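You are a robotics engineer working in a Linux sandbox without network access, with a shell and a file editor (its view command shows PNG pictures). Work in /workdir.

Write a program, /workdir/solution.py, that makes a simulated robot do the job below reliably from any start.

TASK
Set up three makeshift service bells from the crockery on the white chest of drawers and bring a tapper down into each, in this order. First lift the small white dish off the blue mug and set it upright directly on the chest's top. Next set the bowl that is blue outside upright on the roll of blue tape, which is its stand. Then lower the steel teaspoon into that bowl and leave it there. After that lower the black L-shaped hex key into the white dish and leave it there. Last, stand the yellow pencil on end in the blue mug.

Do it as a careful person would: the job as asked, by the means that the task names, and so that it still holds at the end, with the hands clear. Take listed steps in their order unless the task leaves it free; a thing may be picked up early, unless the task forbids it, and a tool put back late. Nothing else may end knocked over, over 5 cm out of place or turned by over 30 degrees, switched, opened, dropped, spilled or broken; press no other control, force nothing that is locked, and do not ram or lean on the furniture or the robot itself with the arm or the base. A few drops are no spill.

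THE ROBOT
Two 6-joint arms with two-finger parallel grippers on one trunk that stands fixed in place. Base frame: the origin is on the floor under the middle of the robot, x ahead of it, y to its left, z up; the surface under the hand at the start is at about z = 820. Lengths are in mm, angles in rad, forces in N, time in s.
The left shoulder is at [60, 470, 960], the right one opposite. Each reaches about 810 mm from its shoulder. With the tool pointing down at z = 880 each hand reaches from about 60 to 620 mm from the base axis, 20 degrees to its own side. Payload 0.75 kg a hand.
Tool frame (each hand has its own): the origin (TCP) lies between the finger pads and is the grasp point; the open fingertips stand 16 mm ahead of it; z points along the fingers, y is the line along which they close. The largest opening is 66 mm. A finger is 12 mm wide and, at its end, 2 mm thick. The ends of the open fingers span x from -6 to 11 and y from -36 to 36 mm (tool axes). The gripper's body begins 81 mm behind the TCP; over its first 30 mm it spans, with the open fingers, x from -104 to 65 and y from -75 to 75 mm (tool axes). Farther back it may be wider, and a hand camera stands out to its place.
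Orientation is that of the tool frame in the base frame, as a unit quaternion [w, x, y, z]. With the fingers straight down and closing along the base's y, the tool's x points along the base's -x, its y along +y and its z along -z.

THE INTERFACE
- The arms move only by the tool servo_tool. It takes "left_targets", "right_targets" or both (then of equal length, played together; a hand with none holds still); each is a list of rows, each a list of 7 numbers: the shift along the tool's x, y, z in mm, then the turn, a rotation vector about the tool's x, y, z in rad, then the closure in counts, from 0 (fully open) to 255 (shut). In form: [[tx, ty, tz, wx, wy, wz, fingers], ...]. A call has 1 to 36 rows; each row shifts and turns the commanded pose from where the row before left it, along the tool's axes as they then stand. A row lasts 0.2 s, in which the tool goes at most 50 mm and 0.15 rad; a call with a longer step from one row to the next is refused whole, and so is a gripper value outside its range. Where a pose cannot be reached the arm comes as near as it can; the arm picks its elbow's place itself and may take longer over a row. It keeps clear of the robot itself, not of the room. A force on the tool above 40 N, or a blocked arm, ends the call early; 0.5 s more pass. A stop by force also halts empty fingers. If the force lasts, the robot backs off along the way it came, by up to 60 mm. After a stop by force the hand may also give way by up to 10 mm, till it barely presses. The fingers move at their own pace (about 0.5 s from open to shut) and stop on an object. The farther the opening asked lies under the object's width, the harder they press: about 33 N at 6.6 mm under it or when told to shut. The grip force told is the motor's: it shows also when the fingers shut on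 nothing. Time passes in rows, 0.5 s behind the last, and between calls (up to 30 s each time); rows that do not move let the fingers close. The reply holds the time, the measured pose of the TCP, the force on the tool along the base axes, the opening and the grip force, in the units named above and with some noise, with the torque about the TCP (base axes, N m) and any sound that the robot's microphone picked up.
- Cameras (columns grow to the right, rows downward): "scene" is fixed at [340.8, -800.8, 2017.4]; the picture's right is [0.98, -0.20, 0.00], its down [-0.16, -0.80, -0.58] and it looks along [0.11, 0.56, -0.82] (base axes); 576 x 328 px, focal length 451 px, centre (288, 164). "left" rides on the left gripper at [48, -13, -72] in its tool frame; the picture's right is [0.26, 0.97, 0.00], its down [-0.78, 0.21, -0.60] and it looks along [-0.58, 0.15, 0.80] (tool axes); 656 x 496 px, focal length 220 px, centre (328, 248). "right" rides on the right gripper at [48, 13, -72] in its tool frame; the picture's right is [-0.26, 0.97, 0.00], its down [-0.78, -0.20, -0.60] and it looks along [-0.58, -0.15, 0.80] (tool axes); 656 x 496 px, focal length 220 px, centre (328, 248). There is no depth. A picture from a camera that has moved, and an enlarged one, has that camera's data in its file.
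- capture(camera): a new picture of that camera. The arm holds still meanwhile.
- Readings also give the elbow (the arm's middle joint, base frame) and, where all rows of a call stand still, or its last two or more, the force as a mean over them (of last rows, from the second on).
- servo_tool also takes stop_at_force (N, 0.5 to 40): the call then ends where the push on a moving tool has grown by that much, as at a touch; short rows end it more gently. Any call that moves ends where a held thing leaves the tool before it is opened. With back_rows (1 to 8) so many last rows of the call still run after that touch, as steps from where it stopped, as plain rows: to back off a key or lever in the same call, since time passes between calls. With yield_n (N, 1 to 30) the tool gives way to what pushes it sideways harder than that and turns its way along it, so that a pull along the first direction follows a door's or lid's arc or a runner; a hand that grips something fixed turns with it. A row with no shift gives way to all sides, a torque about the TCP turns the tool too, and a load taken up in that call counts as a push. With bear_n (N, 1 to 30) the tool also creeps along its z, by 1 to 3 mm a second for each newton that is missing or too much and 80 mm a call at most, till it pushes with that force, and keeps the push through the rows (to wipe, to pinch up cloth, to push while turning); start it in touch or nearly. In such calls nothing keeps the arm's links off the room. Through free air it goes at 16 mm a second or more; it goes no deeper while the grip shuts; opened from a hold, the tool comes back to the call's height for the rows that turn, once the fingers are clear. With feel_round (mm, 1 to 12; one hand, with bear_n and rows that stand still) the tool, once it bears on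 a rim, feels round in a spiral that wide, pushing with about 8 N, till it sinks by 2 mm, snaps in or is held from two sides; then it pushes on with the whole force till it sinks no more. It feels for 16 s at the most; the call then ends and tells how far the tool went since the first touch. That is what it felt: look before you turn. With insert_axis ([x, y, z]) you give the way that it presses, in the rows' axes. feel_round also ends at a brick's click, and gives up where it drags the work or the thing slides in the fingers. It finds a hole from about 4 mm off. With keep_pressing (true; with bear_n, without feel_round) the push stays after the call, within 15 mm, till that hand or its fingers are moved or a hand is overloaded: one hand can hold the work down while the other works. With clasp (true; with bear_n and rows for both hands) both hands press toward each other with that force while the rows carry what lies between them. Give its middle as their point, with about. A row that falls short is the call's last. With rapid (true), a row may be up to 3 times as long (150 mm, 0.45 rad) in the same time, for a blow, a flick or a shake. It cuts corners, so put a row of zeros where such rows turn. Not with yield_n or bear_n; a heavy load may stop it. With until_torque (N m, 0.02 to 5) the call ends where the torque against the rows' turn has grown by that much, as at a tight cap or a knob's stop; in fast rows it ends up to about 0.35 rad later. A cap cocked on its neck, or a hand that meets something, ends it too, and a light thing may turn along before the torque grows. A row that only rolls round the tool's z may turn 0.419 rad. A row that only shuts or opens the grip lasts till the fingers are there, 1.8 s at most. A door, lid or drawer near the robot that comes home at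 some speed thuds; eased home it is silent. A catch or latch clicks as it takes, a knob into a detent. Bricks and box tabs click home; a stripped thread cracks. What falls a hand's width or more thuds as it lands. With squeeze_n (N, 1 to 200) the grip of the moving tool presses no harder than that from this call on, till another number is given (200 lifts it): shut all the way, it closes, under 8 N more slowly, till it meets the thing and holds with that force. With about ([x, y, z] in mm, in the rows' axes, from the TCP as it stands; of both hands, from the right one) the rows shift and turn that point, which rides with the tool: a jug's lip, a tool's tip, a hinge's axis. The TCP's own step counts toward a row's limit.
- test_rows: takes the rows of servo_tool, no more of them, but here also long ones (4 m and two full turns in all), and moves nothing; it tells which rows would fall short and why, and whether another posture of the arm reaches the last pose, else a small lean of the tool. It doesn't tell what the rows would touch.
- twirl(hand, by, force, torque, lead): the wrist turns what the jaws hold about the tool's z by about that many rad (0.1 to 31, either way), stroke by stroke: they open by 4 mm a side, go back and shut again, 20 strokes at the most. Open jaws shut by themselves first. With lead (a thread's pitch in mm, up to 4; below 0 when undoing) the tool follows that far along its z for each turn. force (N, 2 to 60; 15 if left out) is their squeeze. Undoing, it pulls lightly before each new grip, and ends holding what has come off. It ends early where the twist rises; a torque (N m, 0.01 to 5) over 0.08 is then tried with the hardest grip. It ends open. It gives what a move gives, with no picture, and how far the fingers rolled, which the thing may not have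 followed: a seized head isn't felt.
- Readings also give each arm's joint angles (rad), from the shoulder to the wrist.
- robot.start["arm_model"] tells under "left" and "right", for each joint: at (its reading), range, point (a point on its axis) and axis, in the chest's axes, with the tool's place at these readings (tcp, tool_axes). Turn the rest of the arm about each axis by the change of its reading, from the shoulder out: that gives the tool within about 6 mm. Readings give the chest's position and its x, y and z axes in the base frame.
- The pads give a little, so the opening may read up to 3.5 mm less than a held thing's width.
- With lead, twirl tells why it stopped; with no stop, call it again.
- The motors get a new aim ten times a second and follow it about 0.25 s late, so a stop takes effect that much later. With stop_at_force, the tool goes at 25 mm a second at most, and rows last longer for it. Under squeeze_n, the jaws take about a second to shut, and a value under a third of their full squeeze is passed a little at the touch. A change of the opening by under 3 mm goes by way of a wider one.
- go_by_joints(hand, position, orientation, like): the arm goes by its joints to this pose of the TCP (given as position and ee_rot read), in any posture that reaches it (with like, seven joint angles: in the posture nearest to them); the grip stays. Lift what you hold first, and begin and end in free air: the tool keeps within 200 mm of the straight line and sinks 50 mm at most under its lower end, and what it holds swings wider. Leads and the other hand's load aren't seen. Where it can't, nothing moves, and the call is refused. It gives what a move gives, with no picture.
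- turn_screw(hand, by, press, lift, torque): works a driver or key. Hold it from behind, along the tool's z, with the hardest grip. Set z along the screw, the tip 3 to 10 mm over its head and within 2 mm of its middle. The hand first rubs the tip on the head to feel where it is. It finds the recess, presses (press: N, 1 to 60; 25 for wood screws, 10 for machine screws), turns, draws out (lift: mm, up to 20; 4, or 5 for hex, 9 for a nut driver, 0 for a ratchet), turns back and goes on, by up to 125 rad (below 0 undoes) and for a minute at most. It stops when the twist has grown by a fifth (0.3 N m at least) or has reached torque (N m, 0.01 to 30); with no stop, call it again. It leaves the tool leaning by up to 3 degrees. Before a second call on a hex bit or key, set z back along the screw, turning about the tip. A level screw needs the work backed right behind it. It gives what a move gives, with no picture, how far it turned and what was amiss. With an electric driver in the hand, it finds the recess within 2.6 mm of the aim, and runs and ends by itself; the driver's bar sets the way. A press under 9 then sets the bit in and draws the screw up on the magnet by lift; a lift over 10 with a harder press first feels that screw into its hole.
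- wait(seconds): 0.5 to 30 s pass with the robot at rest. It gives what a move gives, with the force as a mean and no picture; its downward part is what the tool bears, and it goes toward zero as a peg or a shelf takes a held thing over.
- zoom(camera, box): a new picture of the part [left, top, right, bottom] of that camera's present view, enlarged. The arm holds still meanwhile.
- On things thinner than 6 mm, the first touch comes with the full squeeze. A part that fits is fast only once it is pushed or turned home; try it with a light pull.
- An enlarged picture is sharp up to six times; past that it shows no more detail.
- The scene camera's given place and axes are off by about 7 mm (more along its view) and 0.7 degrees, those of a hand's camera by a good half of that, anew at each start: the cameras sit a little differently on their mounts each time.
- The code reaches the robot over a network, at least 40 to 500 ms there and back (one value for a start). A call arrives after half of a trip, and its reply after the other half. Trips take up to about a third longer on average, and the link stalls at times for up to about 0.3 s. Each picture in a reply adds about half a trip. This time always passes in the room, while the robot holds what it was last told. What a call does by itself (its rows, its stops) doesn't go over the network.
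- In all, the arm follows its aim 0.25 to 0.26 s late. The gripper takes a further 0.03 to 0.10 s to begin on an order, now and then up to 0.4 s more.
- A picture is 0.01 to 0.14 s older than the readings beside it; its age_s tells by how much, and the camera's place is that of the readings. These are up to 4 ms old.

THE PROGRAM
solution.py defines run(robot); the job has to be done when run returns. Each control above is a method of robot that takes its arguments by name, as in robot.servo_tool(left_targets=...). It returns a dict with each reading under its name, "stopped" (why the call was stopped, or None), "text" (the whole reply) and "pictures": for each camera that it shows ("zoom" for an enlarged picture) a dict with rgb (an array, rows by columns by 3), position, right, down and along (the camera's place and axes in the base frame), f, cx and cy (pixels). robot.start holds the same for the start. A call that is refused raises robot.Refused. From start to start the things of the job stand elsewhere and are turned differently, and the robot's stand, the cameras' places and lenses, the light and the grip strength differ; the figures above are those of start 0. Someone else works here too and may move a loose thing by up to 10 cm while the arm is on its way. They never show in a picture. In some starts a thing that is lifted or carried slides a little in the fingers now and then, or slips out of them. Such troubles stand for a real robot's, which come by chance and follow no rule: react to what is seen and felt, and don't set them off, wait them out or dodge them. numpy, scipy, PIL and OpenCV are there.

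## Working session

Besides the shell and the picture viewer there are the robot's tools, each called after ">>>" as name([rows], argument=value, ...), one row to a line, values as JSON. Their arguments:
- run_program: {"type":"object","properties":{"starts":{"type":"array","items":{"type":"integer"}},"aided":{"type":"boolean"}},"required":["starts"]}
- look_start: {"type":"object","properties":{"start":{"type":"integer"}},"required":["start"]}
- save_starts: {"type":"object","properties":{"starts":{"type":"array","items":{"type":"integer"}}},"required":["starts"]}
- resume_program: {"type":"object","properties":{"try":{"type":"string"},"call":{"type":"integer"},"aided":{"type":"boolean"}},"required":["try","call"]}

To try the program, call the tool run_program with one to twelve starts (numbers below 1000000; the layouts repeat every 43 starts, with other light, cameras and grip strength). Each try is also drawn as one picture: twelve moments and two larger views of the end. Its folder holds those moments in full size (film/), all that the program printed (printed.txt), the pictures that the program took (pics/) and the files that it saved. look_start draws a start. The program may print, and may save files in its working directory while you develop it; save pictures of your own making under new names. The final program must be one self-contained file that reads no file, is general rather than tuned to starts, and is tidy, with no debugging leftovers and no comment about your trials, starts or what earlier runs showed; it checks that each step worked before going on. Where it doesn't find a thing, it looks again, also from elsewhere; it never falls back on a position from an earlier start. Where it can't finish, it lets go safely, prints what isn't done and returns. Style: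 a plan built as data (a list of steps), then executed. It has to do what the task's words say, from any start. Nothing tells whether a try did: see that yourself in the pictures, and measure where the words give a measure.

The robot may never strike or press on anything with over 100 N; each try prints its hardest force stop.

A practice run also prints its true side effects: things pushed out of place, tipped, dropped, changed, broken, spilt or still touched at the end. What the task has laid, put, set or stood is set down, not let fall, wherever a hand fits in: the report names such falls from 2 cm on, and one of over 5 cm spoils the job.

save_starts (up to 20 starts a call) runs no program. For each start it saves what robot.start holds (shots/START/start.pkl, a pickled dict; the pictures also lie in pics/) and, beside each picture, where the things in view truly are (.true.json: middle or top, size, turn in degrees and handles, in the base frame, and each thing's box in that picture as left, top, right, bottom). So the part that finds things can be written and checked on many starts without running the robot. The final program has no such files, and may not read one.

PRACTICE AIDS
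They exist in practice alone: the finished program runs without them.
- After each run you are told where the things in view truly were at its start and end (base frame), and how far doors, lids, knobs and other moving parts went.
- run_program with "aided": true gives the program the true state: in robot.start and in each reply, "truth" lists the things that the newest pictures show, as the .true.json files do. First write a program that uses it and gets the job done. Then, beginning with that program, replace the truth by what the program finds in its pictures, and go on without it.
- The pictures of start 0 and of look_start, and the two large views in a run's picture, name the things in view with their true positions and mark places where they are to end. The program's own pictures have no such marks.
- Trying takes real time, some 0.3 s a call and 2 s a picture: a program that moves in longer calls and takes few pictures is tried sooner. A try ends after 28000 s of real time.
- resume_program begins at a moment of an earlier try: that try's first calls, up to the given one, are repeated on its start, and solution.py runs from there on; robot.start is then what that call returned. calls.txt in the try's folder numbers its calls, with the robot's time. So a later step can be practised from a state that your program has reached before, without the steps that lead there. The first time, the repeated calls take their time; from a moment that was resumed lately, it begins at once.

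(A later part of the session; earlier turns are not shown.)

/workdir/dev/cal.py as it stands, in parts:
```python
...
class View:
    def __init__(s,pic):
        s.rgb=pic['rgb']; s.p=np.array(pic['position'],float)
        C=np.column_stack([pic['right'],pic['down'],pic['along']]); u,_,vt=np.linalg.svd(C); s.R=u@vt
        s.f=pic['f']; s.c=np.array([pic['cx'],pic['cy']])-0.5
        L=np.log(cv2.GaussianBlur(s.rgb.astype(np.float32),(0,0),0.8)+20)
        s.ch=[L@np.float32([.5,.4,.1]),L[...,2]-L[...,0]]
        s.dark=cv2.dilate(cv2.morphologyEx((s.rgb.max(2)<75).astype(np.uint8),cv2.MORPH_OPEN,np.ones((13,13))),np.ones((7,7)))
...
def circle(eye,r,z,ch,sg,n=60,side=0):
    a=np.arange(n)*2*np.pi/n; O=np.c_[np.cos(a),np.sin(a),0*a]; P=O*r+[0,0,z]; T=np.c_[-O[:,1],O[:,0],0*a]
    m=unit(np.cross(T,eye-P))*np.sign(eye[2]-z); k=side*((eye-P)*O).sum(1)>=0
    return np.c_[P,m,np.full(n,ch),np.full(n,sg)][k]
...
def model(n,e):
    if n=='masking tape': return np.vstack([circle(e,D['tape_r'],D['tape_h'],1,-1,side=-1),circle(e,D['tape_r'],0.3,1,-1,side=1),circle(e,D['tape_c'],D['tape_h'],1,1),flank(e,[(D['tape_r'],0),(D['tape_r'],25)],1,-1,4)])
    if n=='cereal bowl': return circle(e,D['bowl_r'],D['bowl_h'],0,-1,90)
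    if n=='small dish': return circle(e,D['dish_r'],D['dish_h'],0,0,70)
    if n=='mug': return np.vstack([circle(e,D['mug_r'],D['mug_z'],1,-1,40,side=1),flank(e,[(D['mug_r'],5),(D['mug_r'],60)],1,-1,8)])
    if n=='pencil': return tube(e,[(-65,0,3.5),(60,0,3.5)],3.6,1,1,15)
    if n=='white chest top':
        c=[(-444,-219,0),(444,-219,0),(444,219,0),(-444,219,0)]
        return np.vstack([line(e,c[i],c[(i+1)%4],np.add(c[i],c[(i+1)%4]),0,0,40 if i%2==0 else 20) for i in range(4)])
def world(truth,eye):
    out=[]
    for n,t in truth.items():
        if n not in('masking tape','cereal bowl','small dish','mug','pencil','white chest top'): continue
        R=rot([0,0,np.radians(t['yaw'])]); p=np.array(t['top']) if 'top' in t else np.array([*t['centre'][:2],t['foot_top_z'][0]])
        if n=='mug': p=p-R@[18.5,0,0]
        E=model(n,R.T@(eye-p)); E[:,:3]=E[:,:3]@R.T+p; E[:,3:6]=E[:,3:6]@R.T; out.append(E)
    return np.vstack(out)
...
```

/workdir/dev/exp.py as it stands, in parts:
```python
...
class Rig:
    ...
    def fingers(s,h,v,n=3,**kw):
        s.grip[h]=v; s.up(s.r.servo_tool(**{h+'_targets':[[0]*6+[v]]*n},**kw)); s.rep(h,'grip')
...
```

```bash
cd /workdir; mkdir -p parts; cat > parts/p1_geometry.py <<'E'
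"""Sets up three service bells: dish, bowl and mug, each with its tapper.

The scene camera maps the chest's top. Each step of PLAN is then planned on that map, steered by the
camera of the working hand, and checked in a new survey before the next one begins.
Lengths are in mm and angles in rad; poses are 4 x 4 matrices in the base frame.
"""
from dataclasses import dataclass
from itertools import product

import cv2
import numpy as np
from scipy.spatial.transform import Rotation

# ---------------------------------------------------------------- geometry

UP = np.array([0.0, 0.0, 1.0])
DEG = np.pi / 180


def unit(v):
    v = np.asarray(v, float)
    return v / np.maximum(np.linalg.norm(v, axis=-1, keepdims=True), 1e-9)


def shift(x, y=None, z=None):
    """The pose that shifts by a vector, or by three numbers (arrays of them give arrays of poses)."""
    v = np.asarray(x, float) if y is None else np.stack(np.broadcast_arrays(x, y, z), -1)
    pose = np.tile(np.eye(4), v.shape[:-1] + (1, 1))
    pose[..., :3, 3] = v
    return pose


def turn(axis, angle):
    """The pose that turns about the axis 'x', 'y' or 'z'."""
    i, j = {"x": (1, 2), "y": (2, 0), "z": (0, 1)}[axis]
    pose = np.tile(np.eye(4), np.shape(angle) + (1, 1))
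    pose[..., i, i] = pose[..., j, j] = np.cos(angle)
    pose[..., j, i] = np.sin(angle)
    pose[..., i, j] = -np.sin(angle)
    return pose


def inverse(pose):
    return np.linalg.inv(pose)


def place(pose, points):
    """Points given in the frame of a pose (or of several), in the frame that the pose is given in."""
    return np.asarray(points, float) @ np.swapaxes(pose[..., :3, :3], -1, -2) + pose[..., None, :3, 3]


def nudged(pose, change):
    """The pose shifted by change[:3] and turned about its own origin by the rotation vector change[3:]."""
    new = pose.copy()
    new[:3, 3] += change[:3]
    new[:3, :3] = Rotation.from_rotvec(change[3:]).as_matrix() @ pose[:3, :3]
    return new


def difference(new, old):
    """The change for which nudged(old, change) is new."""
    return np.r_[new[:3, 3] - old[:3, 3], Rotation.from_matrix(new[:3, :3] @ old[:3, :3].T).as_rotvec()]


def lever(arm):
    """Converts a small change about a pivot into the change about the point at `arm` from it."""
    matrix = np.eye(6)
    matrix[:3, 3:] = np.cross(arm, np.eye(3))
    return matrix


def spread(*sigmas):
    return np.diag(np.square(sigmas))


def apart(a, b):
    """The level distance between two poses."""
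    return np.linalg.norm(a[..., :2, 3] - b[..., :2, 3], axis=-1)


def lean(pose):
    return np.arccos(np.clip(pose[..., 2, 2], -1, 1))


def to_polyline(points, corners):
    """The distances of points from a line through the corners."""
    least = np.inf
    for a, b in zip(corners[:-1], corners[1:]):
        off = points - a
        off = off - np.clip(off @ (b - a) / ((b - a) @ (b - a)), 0, 1)[..., None] * (b - a)
        least = np.minimum(least, np.einsum("...i,...i", off, off))
    return np.sqrt(least)


def along_polyline(corners, step):
    """Points about a step apart on a line through the corners, whose further columns are blended too."""
    corners = np.asarray(corners, float)
    run = np.r_[0, np.cumsum(np.linalg.norm(np.diff(corners[:, :3], axis=0), axis=1))]
    at = np.linspace(0, run[-1], int(np.ceil(run[-1] / step)) + 1)
    return np.column_stack([np.interp(at, run, column) for column in corners.T])


def around(radius, height, count):
    angle = np.arange(count) * 2 * np.pi / count
    return np.column_stack([radius * np.cos(angle), radius * np.sin(angle), np.full(count, float(height))])


E
cat > parts/p2_shapes.py <<'E'
# ---------------------------------------------------------------- the things
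#
# A thing's frame has its origin on the surface that it rests on, under its middle, with z up.
# Its outline, seen from an eye, is a table with a row for each point of it: the point, the outward
# normal of the plane of sight, the channel that shows the edge and the sign of its step outward
# (0 for either). Its probes are points that must show a certain colour.

TOP = 820.0                             # height of the chest's top
HALF_TOP = np.array([225.0, 450.0])     # half its depth and width
LIGHT, BLUE = 0, 1


def edge_rows(points, normals, channel, sign):
    return np.column_stack([points, normals, np.full((len(points), 2), (channel, sign))])


def curve_edge(eye, points, tangents, outward, channel, sign):
    normals = unit(np.cross(tangents, eye - points))
    return edge_rows(points, normals * np.sign((normals * outward).sum(1))[:, None], channel, sign)


def line_edge(eye, a, b, outward, channel, sign, count):
    points = a + (b - a) * np.linspace(0.06, 0.94, count)[:, None]
    return curve_edge(eye, points, b - a, outward, channel, sign)


def ring_edge(eye, radius, height, channel, sign, count, side=0):
    """A level circle, or only its near (side 1) or far (side -1) part."""
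    points = around(radius, height, count)
    outward = unit(points * [1, 1, 0])
    normals = unit(np.cross(np.cross(UP, outward), eye - points)) * np.sign(eye[2] - height)
    return edge_rows(points, normals, channel, sign)[side * ((eye - points) * outward).sum(1) >= 0]


def flank_edge(eye, profile, channel, sign, count):
    """Both flanks of a body of revolution whose profile is given as (radius, height), from below."""
    radii, heights = np.transpose(profile)
    height = np.linspace(heights[0], heights[-1], count + 2)[1:-1]
    radius = np.interp(height, heights, radii)
    slope = (np.interp(height + 3, heights, radii) - np.interp(height - 3, heights, radii)) / 6
    cosine = (radius + slope * (eye[2] - height)) / max(np.hypot(*eye[:2]), 1.0)
    rows = []
    for way in (1, -1):
        angle = np.arctan2(eye[1], eye[0]) + way * np.arccos(np.clip(cosine, -1, 1))
        points = np.column_stack([radius * np.cos(angle), radius * np.sin(angle), height])
        normals = unit(np.column_stack([np.cos(angle), np.sin(angle), -slope]))
        rows.append(edge_rows(points, normals, channel, sign)[abs(cosine) < 0.95])
    return np.vstack(rows)


def rod_edge(eye, a, b, channel, sign, count):
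    """Both sides of a round rod between two ends, each given as (x, y, z, radius)."""
    a, b = np.array(a, float), np.array(b, float)
    axis = a + (b - a) * np.linspace(0.04, 0.96, count)[:, None]
    normals = unit(np.cross((b - a)[:3], eye - axis[:, :3]))
    return np.vstack([edge_rows(axis[:, :3] + way * axis[:, 3:] * normals, way * normals, channel, sign)
                      for way in (1, -1)])


def end_edge(eye, end, outward, channel, sign):
    """The end of a rod; it counts four times, as nothing else tells the place along the rod."""
    points = np.tile(np.array(end, float), (4, 1))
    return curve_edge(eye, points, np.cross(outward, eye - points), outward, channel, sign)


def near_side(eye, radius, height):
    points = around(radius, height, 24)
    return points[unit(points * [1, 1, 0]) @ unit(eye * [1, 1, 0]) > 0.45]


class Round:
    """A body of revolution: its section is a line of (radius, height) with a half thickness."""
    yaws = [0.0]

    def __init__(self):
        self.section = np.array(self.section, float)
        self.radius, self.height = self.section.max(0) + self.half
        rings = along_polyline(np.column_stack([self.section, np.zeros(len(self.section))]), 14)[:, :2]
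        points = np.vstack([around(r, z, max(1, int(r / 2.2))) for r, z in rings])
        self.balls = np.column_stack([points, np.full(len(points), self.half)])
        self.hull = np.vstack([around(r + self.half, z, 24) for r, z in self.section])

    def distance(self, points):
        flat = np.stack([np.hypot(points[..., 0], points[..., 1]), points[..., 2]], -1)
        return to_polyline(flat, self.section) - self.half


class Slim:
    """A long thing: its spine is a line of (x, y, z, radius)."""
    yaws = np.arange(120) * 3 * DEG

    def __init__(self):
        self.spine = np.array(self.spine, float)
        self.balls = along_polyline(self.spine, 7)
        self.radius = np.hypot(*self.spine[:, :2].T).max() + 3
        self.height = self.spine[:, 2].max() + 3

    def distance(self, points):
        return np.min([to_polyline(points, pair[:, :3]) - pair[:, 3].mean()
                       for pair in np.stack([self.spine[:-1], self.spine[1:]], 1)], 0)


class Dish(Round):
    name = "dish"
    section, half = [(0, 2), (36, 2), (43, 7), (46, 13), (48, 21)], 2.0

    def outline(self, eye):
        return ring_edge(eye, 49.5, 22, LIGHT, 0, 72)

    def probes(self, eye):
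        return [("pale", np.vstack([around(40, 22, 10), around(20, 22, 5)]))]


class Bowl(Round):
    name = "bowl"
    section, half = [(0, 7), (30, 7), (31, 2), (31, 7), (45, 14), (57, 24), (65, 36), (70, 50), (73, 66)], 2.0

    def outline(self, eye):
        return np.vstack([ring_edge(eye, 73.3, 67.5, LIGHT, -1, 90)])

    def probes(self, eye):
        inside = np.vstack([around(64, 67, 12), around(30, 67, 6)])
        return [("pale", inside), ("blue", near_side(eye, 73.5, 58))]


class Tape(Round):
    name = "tape"
    section, half = [(42, 4), (51, 4), (51, 21), (42, 21), (42, 4)], 4.0

    def outline(self, eye):
        return np.vstack([ring_edge(eye, 55, 25, BLUE, -1, 48, side=-1), ring_edge(eye, 41, 25, BLUE, 1, 40),
                          ring_edge(eye, 55, 0.3, BLUE, -1, 48, side=1),
                          flank_edge(eye, [(55, 0), (55, 25)], BLUE, -1, 3)])

    def probes(self, eye):
        return [("blue", around(48, 25, 16)), ("not blue", around(28, 25, 8))]


class Mug(Round):
    name = "mug"
    section, half = [(0, 3), (36.5, 3), (36.5, 92.5)], 2.5
    handle = np.array([(40, 0, 80), (58, 0, 81), (70, 0, 68), (71, 0, 48), (60, 0, 32), (40, 0, 26)], float)

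    def outline(self, eye):
        return np.vstack([ring_edge(eye, 39, 2, BLUE, -1, 48, side=1),
                          flank_edge(eye, [(39, 3), (39, 92)], BLUE, -1, 12)])

    def probes(self, eye):
        return [("blue", np.vstack([near_side(eye, 39, height) for height in (10, 30, 50)]))]


class Bottle(Round):
    name = "bottle"
    section, half = [(0, 16), (16, 16), (16, 140), (0, 200)], 16.0

    def outline(self, eye):
        return np.vstack([ring_edge(eye, 15.5, 216, BLUE, 1, 24, side=-1),
                          ring_edge(eye, 15.5, 203, BLUE, 1, 24, side=1)])

    def probes(self, eye):
        return [("yellow", around(9, 215, 8)), ("not yellow", around(32, 212, 12))]


class Spoon(Slim):
    name = "spoon"
    spine = [(-66, 0, 2.5, 3), (-48, 0, 3, 3), (0, 0, 10, 2.5), (24, 0, 11, 2.5), (40, 0, 8, 8), (60, 0, 8, 8)]

    def outline(self, eye):
        angle = np.linspace(-2.7, 2.7, 24)
        head = np.column_stack([48 + 22 * np.cos(angle), 14.2 * np.sin(angle), np.full(24, 9.0)])
        tangents = np.column_stack([-22 * np.sin(angle), 14.2 * np.cos(angle), np.zeros(24)])
        return np.vstack([curve_edge(eye, head, tangents, head - [48, 0, 9], LIGHT, 0),
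                          rod_edge(eye, (-66, 0, 2, 4.4), (-45, 0, 3, 4.4), LIGHT, 0, 4),
                          rod_edge(eye, (-42, 0, 3.3, 4.2), (18, 0, 12, 2.4), LIGHT, 0, 11),
                          end_edge(eye, (-70, 0, 2), -np.eye(3)[0], LIGHT, 0)])

    def probes(self, eye):
        axis = along_polyline(self.spine[:4, :3], 9)
        beside = np.vstack([axis[:-2] + [0, 20, 0], axis[:-2] - [0, 20, 0], [(-88, 0, 0), (90, 0, 0)]])
        return [("busy", around(8, 9, 8) * [1.7, 1, 1] + [48, 0, 0]), ("busy", axis), ("calm", beside)]


class Key(Slim):
    """The short leg is at the +x end and points along +y; with the other face up, the frame's z points down."""
    name = "hex key"
    spine = [(-45, 0, 2.5, 2.7), (38, 0, 2.5, 2.7), (45, 7, 2.5, 2.7), (45, 31, 2.5, 2.7)]

    def outline(self, eye):
        return np.vstack([rod_edge(eye, (-47, 0, 2.5, 2.7), (37, 0, 2.5, 2.7), LIGHT, 1, 16),
                          rod_edge(eye, (45, 8, 2.5, 2.7), (45, 33, 2.5, 2.7), LIGHT, 1, 7),
                          end_edge(eye, (-47.5, 0, 2.5), -np.eye(3)[0], LIGHT, 1),
                          end_edge(eye, (45, 33.5, 2.5), np.eye(3)[1], LIGHT, 1)])

    def probes(self, eye):
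        long_leg, short_leg = along_polyline(self.spine[:2, :3], 7), along_polyline(self.spine[2:, :3], 5)
        beside = np.vstack([long_leg[:-1] + [0, 10, 0], long_leg - [0, 10, 0], short_leg + [10, 0, 0]])
        return [("black", long_leg), ("black", short_leg), ("not black", beside)]


class Pencil(Slim):
    """The point is at the +x end."""
    name = "pencil"
    spine = [(-82, 0, 3.7, 3.8), (70, 0, 3.7, 3.8), (85, 0, 3.7, 1)]

    def outline(self, eye):
        return np.vstack([rod_edge(eye, (-65, 0, 3.7, 3.7), (70, 0, 3.7, 3.7), BLUE, 1, 24),
                          end_edge(eye, (-66, 0, 3.7), -np.eye(3)[0], BLUE, 1),
                          end_edge(eye, (-86, 0, 3.7), -np.eye(3)[0], BLUE, 1)])

    def probes(self, eye):
        axis = along_polyline([(-62, 0, 3.7), (68, 0, 3.7)], 8)
        ends = np.array([(-75, 0, 3.7), (-72, 0, 3.7), (-98, 0, 3.7), (98, 0, 3.7)])
        return [("yellow", axis), ("not yellow", np.vstack([axis[::2] + [0, 12, 0], axis[::2] - [0, 12, 0], ends]))]


class Chest:
    """The rectangle of the chest's top; the frame's origin is its middle."""
    name = "chest"

    def outline(self, eye):
        corners = np.array([(-1, -1, 0), (1, -1, 0), (1, 1, 0), (-1, 1, 0)]) * [*HALF_TOP, 0]
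        return np.vstack([line_edge(eye, a, b, a + b, LIGHT, 0, int(np.linalg.norm(b - a) / 18))
                          for a, b in zip(corners, np.roll(corners, -1, 0))])

    def probes(self, eye):
        inside = np.array([(x, y, 0) for x in (-0.9, 0, 0.9) for y in np.linspace(-0.95, 0.95, 9)])
        return [("pale", inside * [*HALF_TOP, 0])]


DISH, BOWL, TAPE, MUG, BOTTLE = Dish(), Bowl(), Tape(), Mug(), Bottle()
SPOON, KEY, PENCIL, CHEST = Spoon(), Key(), Pencil(), Chest()


E
cat > parts/p3_vision.py <<'E'
# ---------------------------------------------------------------- seeing

def ramp(value, low, high):
    return np.clip((value - low) / (high - low), 0, 1)


def sample(image, pixels, outside=0.0):
    """The image at an array of pixel positions."""
    flat = pixels.reshape(-1, 2).astype(np.float32)
    padded = np.zeros((len(flat) // 1024 + 1, 1024, 2), np.float32)
    padded.reshape(-1, 2)[:len(flat)] = flat
    values = cv2.remap(image, padded, None, cv2.INTER_LINEAR, borderValue=outside)
    return values.reshape(-1)[:len(flat)].reshape(pixels.shape[:-1])


def camera_pose(picture):
    pose = shift(picture["position"])
    axes = np.column_stack([picture["right"], picture["down"], picture["along"]])
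    pose[:3, :3] = Rotation.from_matrix(axes).as_matrix()
    return pose


class View:
    """A picture with its camera. `open` is 0 where the picture tells nothing, as behind the fingers."""

    def __init__(self, picture, pose, top):
        self.rgb = picture["rgb"]
        self.pose, self.f = pose, picture["f"]
        self.centre = np.array([picture["cx"], picture["cy"]]) - 0.5
        self.open = np.zeros(self.rgb.shape[:2], np.float32)
        self.open[2:-2, 2:-2] = 1
        image = cv2.GaussianBlur(self.rgb.astype(np.float32), (0, 0), 0.8)
        image /= self.white(top)
        self.channels = (image @ np.float32([0.4, 0.45, 0.15]), image[..., 2] - image[..., 0])
        self.colours = {}

    @property
    def eye(self):
        return self.pose[:3, 3]

    def project(self, points):
        local = (points - self.eye) @ self.pose[:3, :3]
        pixels = self.centre + self.f * local[..., :2] / np.maximum(local[..., 2:], 1.0)
        return np.where(local[..., 2:] > 5, np.clip(pixels, -20000, 20000), -20000)

    def white(self, top):
        """The colour of the chest's top in this light."""
        grid = np.array(list(product(np.linspace(-1, 1, 30), np.linspace(-1, 1, 60), [0])))
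        pixels = self.project(place(top, grid * [*HALF_TOP, 0]))
        column, row = pixels[sample(self.open, pixels) > 0.5].astype(int).T
        colours = (self.rgb[row, column] if len(row) > 50 else self.rgb[::8, ::8]).reshape(-1, 3).astype(np.float32)
        brightness = colours.sum(1)
        return np.maximum(np.median(colours[brightness >= 0.75 * np.percentile(brightness, 85)], 0), 20)

    def colour(self, name):
        """How well each pixel fits the name, from 0 to 1."""
        if name not in self.colours:
            light, blue = self.channels
            if name.startswith("not "):
                fit = 1 - self.colour(name[4:])
            elif name == "blue":
                fit = ramp(blue / (light + 0.15), 0.2, 0.4)
            elif name == "yellow":
                fit = ramp(-blue / (light + 0.15), 0.3, 0.5)
            elif name == "black":
                fit = ramp(-light, -0.62, -0.42) * ramp(-abs(blue), -0.16, -0.1)
            elif name == "pale":
                fit = ramp(light, 0.45, 0.6) * ramp(-abs(blue), -0.28, -0.18)
            elif name == "busy":
                detail = abs(light - cv2.GaussianBlur(light, (0, 0), 4))
                fit = ramp(cv2.GaussianBlur(detail, (0, 0), 2), 0.008, 0.035) * ramp(-abs(blue), -0.2, -0.12)
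            else:
                fit = 1 - self.colour("busy")
            self.colours[name] = fit.astype(np.float32)
        return self.colours[name]

    def cover(self, points, margin=0, mask=None):
        """Blanks the convex outline of the points in the mask, or else in `open`."""
        mask = self.open if mask is None else mask
        ahead = points[(points - self.eye) @ self.pose[:3, 2] > 6]
        if len(ahead) > 2:
            hull = cv2.convexHull(np.rint(self.project(ahead)).astype(np.int32))
            cv2.fillConvexPoly(mask, hull, 0)
            if margin:
                cv2.polylines(mask, [hull], True, 0, 2 * margin)

    def edges(self, shape, pose, mask):
        """The open part of a shape's outline: its rows in the base frame, its pixels and their normals."""
        rows = shape.outline(place(inverse(pose), self.eye)[0])
        rows[:, :3], rows[:, 3:6] = place(pose, rows[:, :3]), rows[:, 3:6] @ pose[:3, :3].T
        pixels = self.project(rows[:, :3])
        seen = sample(mask, pixels) > 0.9
        return rows[seen], pixels[seen], unit(rows[seen, 3:6] @ self.pose[:3, :2]), seen.mean()

    def steps(self, rows, pixels, normals, reach, mask):
        """For each point of an outline, the strength of its kind of edge at each pixel across it."""
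        across = pixels[:, None] + np.arange(-reach - 1, reach + 2)[:, None] * normals[:, None]
        aside = normals[:, None, ::-1] * [1, -1]
        light, blue = (sum(sample(channel, across + k * aside) for k in (-1, 0, 1)) / 3 for channel in self.channels)
        profile = np.where(rows[:, 6:7] == LIGHT, light, blue)
        step = (profile[:, 2:] - profile[:, :-2]) / 2
        step = np.where(rows[:, 7:8] == 0, abs(step), step * rows[:, 7:8])
        clear = sample(mask, across) > 0.9
        return np.maximum(step, 0) * (clear[:, 2:] & clear[:, :-2])

    def colour_score(self, shape, pose, offsets, mask):
        """How well the probes fit at the pose, shifted by each offset: that of the worst kind of probe."""
        scores = []
        for name, points in shape.probes(place(inverse(pose), self.eye)[0]):
            pixels = self.project(place(pose, points) + offsets[:, None])
            seen = sample(mask, pixels)
            scores.append(((sample(self.colour(name), pixels) * seen).sum(1) + 0.6) / (seen.sum(1) + 1))
        return np.min(scores, 0)


@dataclass
class Sighting:
    pose: np.ndarray
    support: float = 0.0        # share of the open outline that lies on edges
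    share: float = 0.0          # share of the outline that is open
    colour: float = 0.0
    doubt: np.ndarray = None    # covariance of the pose

    @property
    def quality(self):
        return self.support * min(1.0, self.colour / 0.75) * min(1.0, self.share / 0.4)


def fit(view, shape, pose, doubt, reach, mask=None, seed=0):
    """Moves the shape, as far as the covariance `doubt` lets it, till its outline lies on the picture's edges.

    Within a wide reach (in pixels) poses are drawn at random; a narrow one is settled by least squares.
    """
    mask = view.open if mask is None else mask
    random, prior, expected = np.random.default_rng(seed), np.linalg.inv(doubt), pose
    for reach in [r for r in (reach, reach * 2 // 3, reach // 3) if r > 4] + [4, 3, 2, 2]:
        rows, pixels, normals, share = view.edges(shape, pose, mask)
        if len(rows) < 8:
            return Sighting(expected, doubt=doubt)
        steps = view.steps(rows, pixels, normals, reach, mask)
        local = (rows[:, :3] - view.eye) @ view.pose[:3, :3]
        pull = np.column_stack([normals, -(normals * local[:, :2]).sum(1) / local[:, 2]])
        pull = view.f / local[:, 2:] * pull @ view.pose[:3, :3].T
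        jacobian = np.column_stack([pull, np.cross(rows[:, :3] - pose[:3, 3], pull)])
        off, each, change = difference(pose, expected), np.arange(len(rows)), np.zeros(6)
        if reach > 4:
            scatter = np.linalg.inv(jacobian.T @ jacobian / len(rows) / (reach / 2.5) ** 2 + prior)
            scatter = np.linalg.cholesky(scatter + 1e-12 * np.eye(6))
            strength = np.pad(steps / (steps + 0.03), ((0, 0), (1, 1)))
            for scale in (1, 0.6, 0.35, 0.2, 0.1):
                blurred = cv2.GaussianBlur(strength, (0, 1), max(0.6, reach * scale / 8))
                draws = np.vstack([change, change + scale * random.standard_normal((1500, 6)) @ scatter.T])
                at = np.clip(np.rint(draws @ jacobian.T).astype(int) + reach + 1, 0, 2 * reach + 2)
                strain = ((draws + off) @ prior * (draws + off)).sum(1)
                change = draws[np.argmax(blurred[each, at].sum(1) - 0.15 * strain)]
        else:
            peak = np.clip(steps.argmax(1), 1, 2 * reach - 1)
            before, here, after = (steps[each, peak + k] for k in (-1, 0, 1))
            found = (here > 0.007) & (here >= before) & (here >= after)
            miss = peak - reach + np.clip((before - after) / np.minimum(2 * (before - 2 * here + after), -1e-6), -1, 1)
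            for _ in range(5):
                left = miss - jacobian @ change
                weights = found / (1 + (left / 0.8) ** 2)
                firmness = jacobian.T @ (jacobian * weights[:, None]) + prior
                change = np.linalg.solve(firmness, jacobian.T @ (weights * miss) - prior @ off)
        pose = nudged(pose, change)
    support = (found * ramp(-abs(left), -2.0, -1.0) * ramp(here, 0.004, 0.012)).mean()
    colour = view.colour_score(shape, pose, np.zeros((1, 3)), mask)[0] if shape.probes(view.eye) else 1.0
    return Sighting(pose, support, share, colour, np.linalg.inv(firmness))


def likely_poses(view, shape, bases, offsets, mask, count):
    """The best few of all base poses, each shifted by every offset, by their probes and outlines."""
    middle, found = offsets.mean(0), []
    offsets = offsets - middle
    for base in bases:
        base = shift(middle) @ base
        colour = view.colour_score(shape, base, offsets, mask)
        hopeful, colour = offsets[colour > 0.45], colour[colour > 0.45]
        rows = shape.outline(place(inverse(base), view.eye)[0])[::2]
        points, normals = place(base, rows[:, :3]), rows[:, 3:6] @ base[:3, :3].T
        for start in range(0, len(hopeful), 4000):
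            at = points + hopeful[start:start + 4000, None]
            span = np.linalg.norm(at - view.eye, axis=-1, keepdims=True) * 1.3 / view.f
            outer, inner = view.project(at + span * normals), view.project(at - span * normals)
            step = np.zeros(at.shape[:2])
            for number, channel in enumerate(view.channels):
                k = rows[:, 6] == number
                step[:, k] = sample(channel, outer[:, k]) - sample(channel, inner[:, k])
            step = np.maximum(np.where(rows[:, 7] == 0, abs(step), step * rows[:, 7]), 0)
            seen = sample(mask, outer) * sample(mask, inner)
            edge = (step / (step + 0.05) * seen).sum(1) / np.maximum(seen.sum(1), 0.55 * len(rows))
            score = edge * colour[start:start + 4000]
            found += [(score[i], shift(hopeful[start + i]) @ base) for i in np.argsort(-score)[:40]]
    best = []
    for _, pose in sorted(found, key=lambda entry: -entry[0]):
        if all(apart(pose, other) > 8 or np.abs(pose - other)[:3, :3].max() > 0.25 for other in best):
            best.append(pose)
            if len(best) == count:
                break
    return best


def level_grid(middle, half, step):
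    x, y = np.meshgrid(*(np.arange(-h, h + step / 2, step) for h in half))
    return np.column_stack([x.ravel(), y.ravel(), np.zeros(x.size)]) + [middle[0], middle[1], 0]


def search(view, shape, bases, offsets, doubt, mask=None, count=4):
    """The best sighting of the shape at any of the base poses, shifted by any of the offsets."""
    mask = view.open if mask is None else mask
    if isinstance(shape, Slim):
        name, points = shape.probes(view.eye)[0]
        spots = offsets + [0, 0, bases[0][2, 3] + points[:, 2].mean()]
        pixels = view.project(spots)
        offsets = offsets[sample(cv2.dilate(view.colour(name) * mask, np.ones((3, 3))), pixels) > 0.5]
        bases = [base @ shift(-points.mean(0) * [1, 1, 0]) for base in bases]
    poses = likely_poses(view, shape, bases, offsets, mask, count) if len(offsets) else []
    sightings = [fit(view, shape, pose, doubt, 6, mask) for pose in poses]
    return max(sightings, key=lambda sighting: sighting.quality, default=Sighting(None))


def joined(wide, tiles):
    """One large picture from a camera's whole view and enlarged parts of it."""
    f = max(tile["f"] for tile in tiles)
    centre = np.array([wide["cx"], wide["cy"]]) * f / wide["f"]
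    size = (2 * centre).astype(int)
    canvas = np.zeros((size[1], size[0], 3), np.uint8)
    for picture in [wide] + tiles:
        scale = f / picture["f"]
        origin = centre - 0.5 - scale * (np.array([picture["cx"], picture["cy"]]) - 0.5)
        warp = np.column_stack([scale * np.eye(2), origin])
        part = cv2.warpAffine(picture["rgb"], warp, size, flags=cv2.INTER_CUBIC, borderMode=cv2.BORDER_REPLICATE)
        inside = cv2.warpAffine(np.ones(picture["rgb"].shape[:2], np.uint8), warp, size, flags=cv2.INTER_NEAREST) > 0
        if picture is not wide:
            gain = canvas[inside].mean(0) / part[inside].mean(0)
            part = np.clip(part * gain.astype(np.float32), 0, 255).astype(np.uint8)
        canvas[inside | (picture is wide)] = part[inside | (picture is wide)]
    return {"rgb": canvas, "f": f, "cx": centre[0], "cy": centre[1]}


E
cat > dev/load.py <<'E'
import glob,types,sys
def load(pattern='/workdir/parts/p*.py'):
    m=types.ModuleType('sol'); sys.modules['sol']=m
    for f in sorted(glob.glob(pattern)): exec(compile(open(f).read(),f,'exec'),m.__dict__)
    return m
E
cat > /tmp/t1.py <<'E'
import sys; sys.path.insert(0,'dev'); from mos import *; import pickle,time,glob
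from load import load; load(); from sol import *
np.set_printoptions(precision=1,suppress=True,linewidth=170)
N={'dish':'small dish','bowl':'cereal bowl','tape':'masking tape','spoon':'teaspoon','hex key':'hex key','pencil':'pencil','mug':'mug','bottle':'water bottle'}
def tpose(T,s):
    t=T[N[s.name]]; P=shift(*t['centre'][:2],t['foot_top_z'][0])@turn('z',t['yaw']*DEG)
    return P@shift(-18.5,0,0) if s is MUG else P@shift(0,-15.5,0) if s is KEY else P
def draw(v,items):
    im=v.rgb.copy()
    for s,P in items:
        if P is None: continue
        for u in v.edges(s,P,v.open)[1]: cv2.circle(im,(int(u[0]*16),int(u[1]*16)),14,(255,0,0),-1,cv2.LINE_AA,4)
    return im
if __name__=='__main__':
  ims=[]
  for i in range(1,13):
    L=pickle.load(open(f'runs/006_start{i}/log.pkl','rb')); T=L[-1]['truth']; t0=time.time()
    wide=L[0]['pic']; cam=camera_pose(wide); top=shift(550,100,TOP)
    v=View(wide,cam,top); A=lever(top[:3,3]-cam[:3,3]); cd=spread(6,6,8,.008,.008,.008); doubt=A@cd@A.T+spread(20,20,.1,1e-4,1e-4,1e-4)
    s=search(v,CHEST,[shift(0,0,TOP)],level_grid((560,100),(200,450),5),doubt,count=6); top=s.pose
    v=View(joined(wide,[l['pic'] for l in L if l['tag']=='tile']),cam,top)
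    A=lever(top[:3,3]-cam[:3,3]); doubt=A@cd@A.T+spread(20,20,.1,1e-4,1e-4,1e-4)
    s2=max((fit(v,CHEST,top,doubt,12,seed=k) for k in range(3)),key=lambda s:s.quality); top=s2.pose
    cam2=cam.copy(); cam2[:3,:3]=top[:3,:3].T@cam[:3,:3]; top=cam2@inverse(cam)@top; d=np.array([0,0,1.])-0.5*cam2[:3,2]*-1*cam2[2,2]; d*=(TOP-top[2,3])/d[2]; cam2[:3,3]+=d; top[:3,3]+=d; v.pose=cam2
    print(i,'chest q %.2f %.2f'%(s.quality,s2.quality),top[:3,3]-T['white chest top']['top'],'cam',difference(cam2,cam)*[1,1,1,57,57,57],'%.1fs'%(time.time()-t0))
    flat=spread(8,8,.3,.002,.002,.1); items=[(CHEST,top)]; mask=v.open.copy(); base=top[:3,3]-T['white chest top']['top']
    out=[]
    for sh in (TAPE,BOWL,MUG,DISH,BOTTLE,PENCIL,KEY,SPOON):
        t0=time.time(); z=TOP+(94 if sh is DISH else 0)
        s=search(v,sh,[shift(0,0,z)@turn('z',a) for a in sh.yaws],level_grid(top[:3,3],HALF_TOP+10,3 if isinstance(sh,Round) else 2.5),flat,mask)
        items.append((sh,s.pose))
        if s.pose is None: print('    ',sh.name,'none'); continue
        e=difference(s.pose,tpose(T,sh)) if N[sh.name] in T else np.zeros(6)
        out.append('%s %.2f/%.2f/%.2f %s%s %.1fs'%(sh.name[:4],s.support,s.share,s.colour,e[:2]-base[:2],' %.0f'%(e[5]/DEG) if isinstance(sh,Slim) else '',time.time()-t0))
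        if sh is not MUG: v.cover(place(s.pose,sh.hull if isinstance(sh,Round) else sh.balls[:,:3]),5,mask)
        if sh is DISH: v.cover(place(items[-2][1],MUG.hull),5,mask)
    print('    ',' | '.join(out[:4])); print('    ',' | '.join(out[4:]))
    ims.append(draw(v,items))
  pickle.dump(ims,open('/tmp/ims.pkl','wb'))
E
python3 /tmp/t1.py
```

```text
1 chest q 0.93 0.91 [ 2.1 -4.1  0. ] cam [ 0.1  0.5 -2.6 -0.1 -0.5  0.2] 1.3s
     tape 1.00/1.00/0.96 [0.7 2.1] 0.4s | bowl 0.89/1.00/0.64 [1.6 2.1] 0.3s | mug 0.89/1.00/0.98 [1.1 5. ] 0.3s | dish 0.88/0.86/0.98 [1.7 1. ] 0.9s
     bott 0.20/0.42/0.60 [  8.2 -26.8] 0.2s | penc 0.95/1.00/0.87 [-4.3 26.5] 1 0.5s | hex  1.00/1.00/0.94 [0.7 1.3] 0 2.7s | spoo 0.77/1.00/0.92 [-0.8  1.3] -1 14.3s
2 chest q 0.99 0.96 [1.7 5.3 0. ] cam [-0.   1.  -5.1  0.1 -0.6 -0.2] 1.5s
     tape 1.00/1.00/0.96 [0.4 1.3] 0.4s | bowl 1.00/1.00/0.41 [1.1 1.4] 0.4s | mug 0.80/1.00/0.84 [0.2 3.6] 0.4s | dish 0.81/1.00/0.98 [-0.3  0.6] 1.1s
     bott 0.65/1.00/0.96 [-0.5 -6.1] 0.4s | penc 0.95/1.00/0.90 [21.8  5.6] 0 0.6s | hex  1.00/1.00/0.94 [-0.3  1.5] 1 2.7s | spoo 0.75/1.00/0.91 [-0.2  0.8] -1 13.3s
3 chest q 0.98 0.97 [-7.   0.5  0. ] cam [-0.1 -0.7  3.5 -0.1  0.4  0.2] 1.7s
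     tape 1.00/1.00/0.96 [1.1 2.1] 0.4s | bowl 0.96/1.00/0.38 [1.  2.3] 0.3s | mug 0.84/1.00/0.93 [1.7 4.3] 0.3s | dish 0.79/0.79/0.97 [1.4 0.7] 1.1s
     bott 0.73/1.00/0.96 [-0.4 -4.7] 0.3s | penc 1.00/1.00/0.98 [0.1 1.3] 0 0.5s | hex  1.00/1.00/0.83 [0.6 1. ] -0 3.5s | spoo 0.74/1.00/0.81 [ 0.1 -4.7] -3 15.7s
4 chest q 0.98 0.97 [-2.7 -3.7  0. ] cam [ 0.1 -0.3  1.4 -0.3 -0.1  0.3] 1.6s
     tape 1.00/1.00/0.96 [-0.2  1.6] 0.4s | bowl 0.94/1.00/0.66 [0.2 2. ] 0.4s | mug 0.87/1.00/0.95 [-1.   4.5] 0.3s | dish 0.69/1.00/0.98 [-0.8  1. ] 1.3s
     bott 0.67/1.00/0.96 [ 0.7 -6.2] 0.3s | penc 0.98/1.00/0.98 [-1.7  1.8] 0 0.6s | hex  1.00/1.00/0.89 [-0.  1.] 1 3.9s | spoo 0.84/0.78/0.76 [-0.4  1.2] -0 14.9s
5 chest q 0.99 0.99 [-5.   7.1  0. ] cam [ 0.8 -2.1 12.7 -0.7 -0.1 -0.4] 1.8s
     tape 1.00/1.00/0.96 [0.1 0.8] 0.4s | bowl 1.00/1.00/0.19 [0.3 0.6] 0.5s | mug 0.78/1.00/0.89 [-1.3  2.4] 0.4s | dish 0.73/1.00/0.98 [-0.1 -0.6] 1.0s
     bott 0.67/1.00/0.96 [ 0.5 -5.3] 0.3s | penc 0.93/1.00/0.87 [ 0.6 23.3] 0 0.5s | hex  1.00/1.00/0.94 [-0.6  1.1] 0 2.8s | spoo 0.67/1.00/0.85 [347.2 745.5] 2 16.4s
6 chest q 0.96 0.97 [ 2.2 -6.7  0. ] cam [-0.   0.1 -0.3 -0.3 -0.6  0.5] 1.9s
     tape 1.00/1.00/0.96 [-0.1  1.8] 0.5s | bowl 0.87/1.00/0.66 [0.7 2.1] 0.5s | mug 0.85/1.00/0.95 [-0.9  4.4] 0.4s | dish 0.76/1.00/0.98 [1.  2.1] 1.4s
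     bott 0.69/1.00/0.88 [ 1.1 -8.3] 0.3s | penc 0.97/1.00/0.98 [-1.9  1.8] 1 0.6s | hex  1.00/1.00/0.94 [-0.5  2. ] 0 3.2s | spoo 0.65/1.00/0.76 [ 5.4 -6.5] 2 17.9s
7 chest q 0.94 0.93 [ 4.3 -5.1  0. ] cam [ 0.5  1.6 -9.1  0.1  0.1 -0. ] 2.7s
     tape 1.00/1.00/0.96 [1.4 1.5] 0.5s | bowl 0.98/1.00/0.38 [1.9 2.2] 0.5s | mug 0.86/1.00/0.98 [2.6 4.5] 0.5s | dish 0.80/0.68/0.97 [2.8 2.3] 1.2s
     bott 1.00/0.50/0.84 [-4.3  5.1] 0.4s | penc 0.97/1.00/0.87 [ 1.8 26.2] 0 0.6s | hex  1.00/1.00/0.94 [0.8 1.7] 0 2.6s | spoo 0.60/1.00/0.89 [-84.  168.7] 67 15.2s
8 chest q 0.98 0.97 [ 0.2 -0.4  0. ] cam [-0.3 -1.7  9.9 -0.   0.3  0.8] 1.8s
     tape 1.00/1.00/0.96 [0.4 0.9] 0.3s | bowl 1.00/1.00/0.17 [1.  0.5] 0.2s | mug 0.00/0.33/0.60 [ 46.  416.5] 0.3s | dish 0.88/1.00/0.98 [ 0.7 -1. ] 0.9s
     bott 0.87/1.00/0.96 [-0.5 -1.5] 0.2s | penc 0.93/1.00/0.71 [ 0.8 -2.1] -0 0.5s | hex  1.00/1.00/0.94 [-0.1  0.6] 0 2.4s | spoo 0.57/1.00/0.83 [ 391.8 -193.1] 79 12.9s
9 chest q 0.98 0.97 [0.9 0.9 0. ] cam [ 0.1  0.4 -2.3 -0.  -0.1  0.8] 1.6s
     tape 1.00/1.00/0.96 [0.9 1.3] 0.3s | bowl 1.00/1.00/0.55 [1.6 1.3] 0.3s | mug 0.78/1.00/0.86 [1.1 3.5] 0.3s | dish 0.78/1.00/0.98 [ 1.5 -0. ] 1.0s
     bott 1.00/0.50/0.91 [-0.5 -5.6] 0.3s | penc 0.96/1.00/0.87 [ 3.5 24.6] 0 0.6s | hex  1.00/1.00/0.94 [0.6 1.7] -0 2.7s | spoo 0.68/0.66/0.80 [  85.3 -289. ] -9 13.8s
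10 chest q 0.81 0.81 [ 2.3 -1.2  0. ] cam [ 1.   1.7 -9.5  0.7  0.6 -0.6] 1.7s
     tape 1.00/1.00/0.96 [1.5 2. ] 0.3s | bowl 0.30/1.00/0.51 [  -8.1 -110.7] 0.4s | mug 0.87/0.67/0.98 [3.9 4.2] 0.3s | dish 0.51/1.00/0.96 [ 23.3 540.6] 1.0s
     bott 0.67/1.00/0.82 [-2.3  1.2] 0.2s | penc 0.97/1.00/0.88 [21.6 -8. ] -0 0.5s | hex  1.00/1.00/0.94 [0.6 0.9] 0 3.2s | spoo 0.79/1.00/0.85 [-0.3  2.7] 1 17.2s
11 chest q 0.95 0.97 [-0.7 -4.2  0. ] cam [ 0.3  0.5 -3.1 -0.2 -0.1 -0.8] 1.6s
     tape 0.98/1.00/0.96 [1.2 0.8] 0.3s | bowl 1.00/0.94/0.53 [1.7 1. ] 0.3s | mug 0.81/1.00/0.93 [3.1 2.6] 0.3s | dish 0.83/0.82/0.97 [2.3 1.8] 1.0s
     bott 0.72/1.00/0.96 [0.7 4.2] 0.2s | penc 0.99/1.00/0.89 [ -0.1 -21. ] -0 0.5s | hex  1.00/1.00/0.94 [0.5 0.3] 0 2.0s | spoo 0.70/1.00/0.87 [2.2 0.8] 3 15.0s
12 chest q 0.93 0.93 [ 6.6 -3.   0. ] cam [-0.2 -0.5  3.1 -0.4 -0.9 -0.2] 1.3s
     tape 1.00/1.00/0.96 [0.6 1.3] 0.3s | bowl 1.00/1.00/0.63 [1.7 1.5] 0.3s | mug 0.82/1.00/0.93 [1.5 3. ] 0.4s | dish 0.81/1.00/0.98 [ 1.3 -0.6] 1.0s
     bott 0.51/0.38/0.60 [ -5.9 -57. ] 0.3s | penc 0.95/1.00/0.90 [ -7.8 -19.1] -0 0.5s | hex  1.00/1.00/0.94 [-0.2  0.3] -0 2.6s | spoo 0.77/1.00/0.82 [0.4 2.3] -0 13.6s
```

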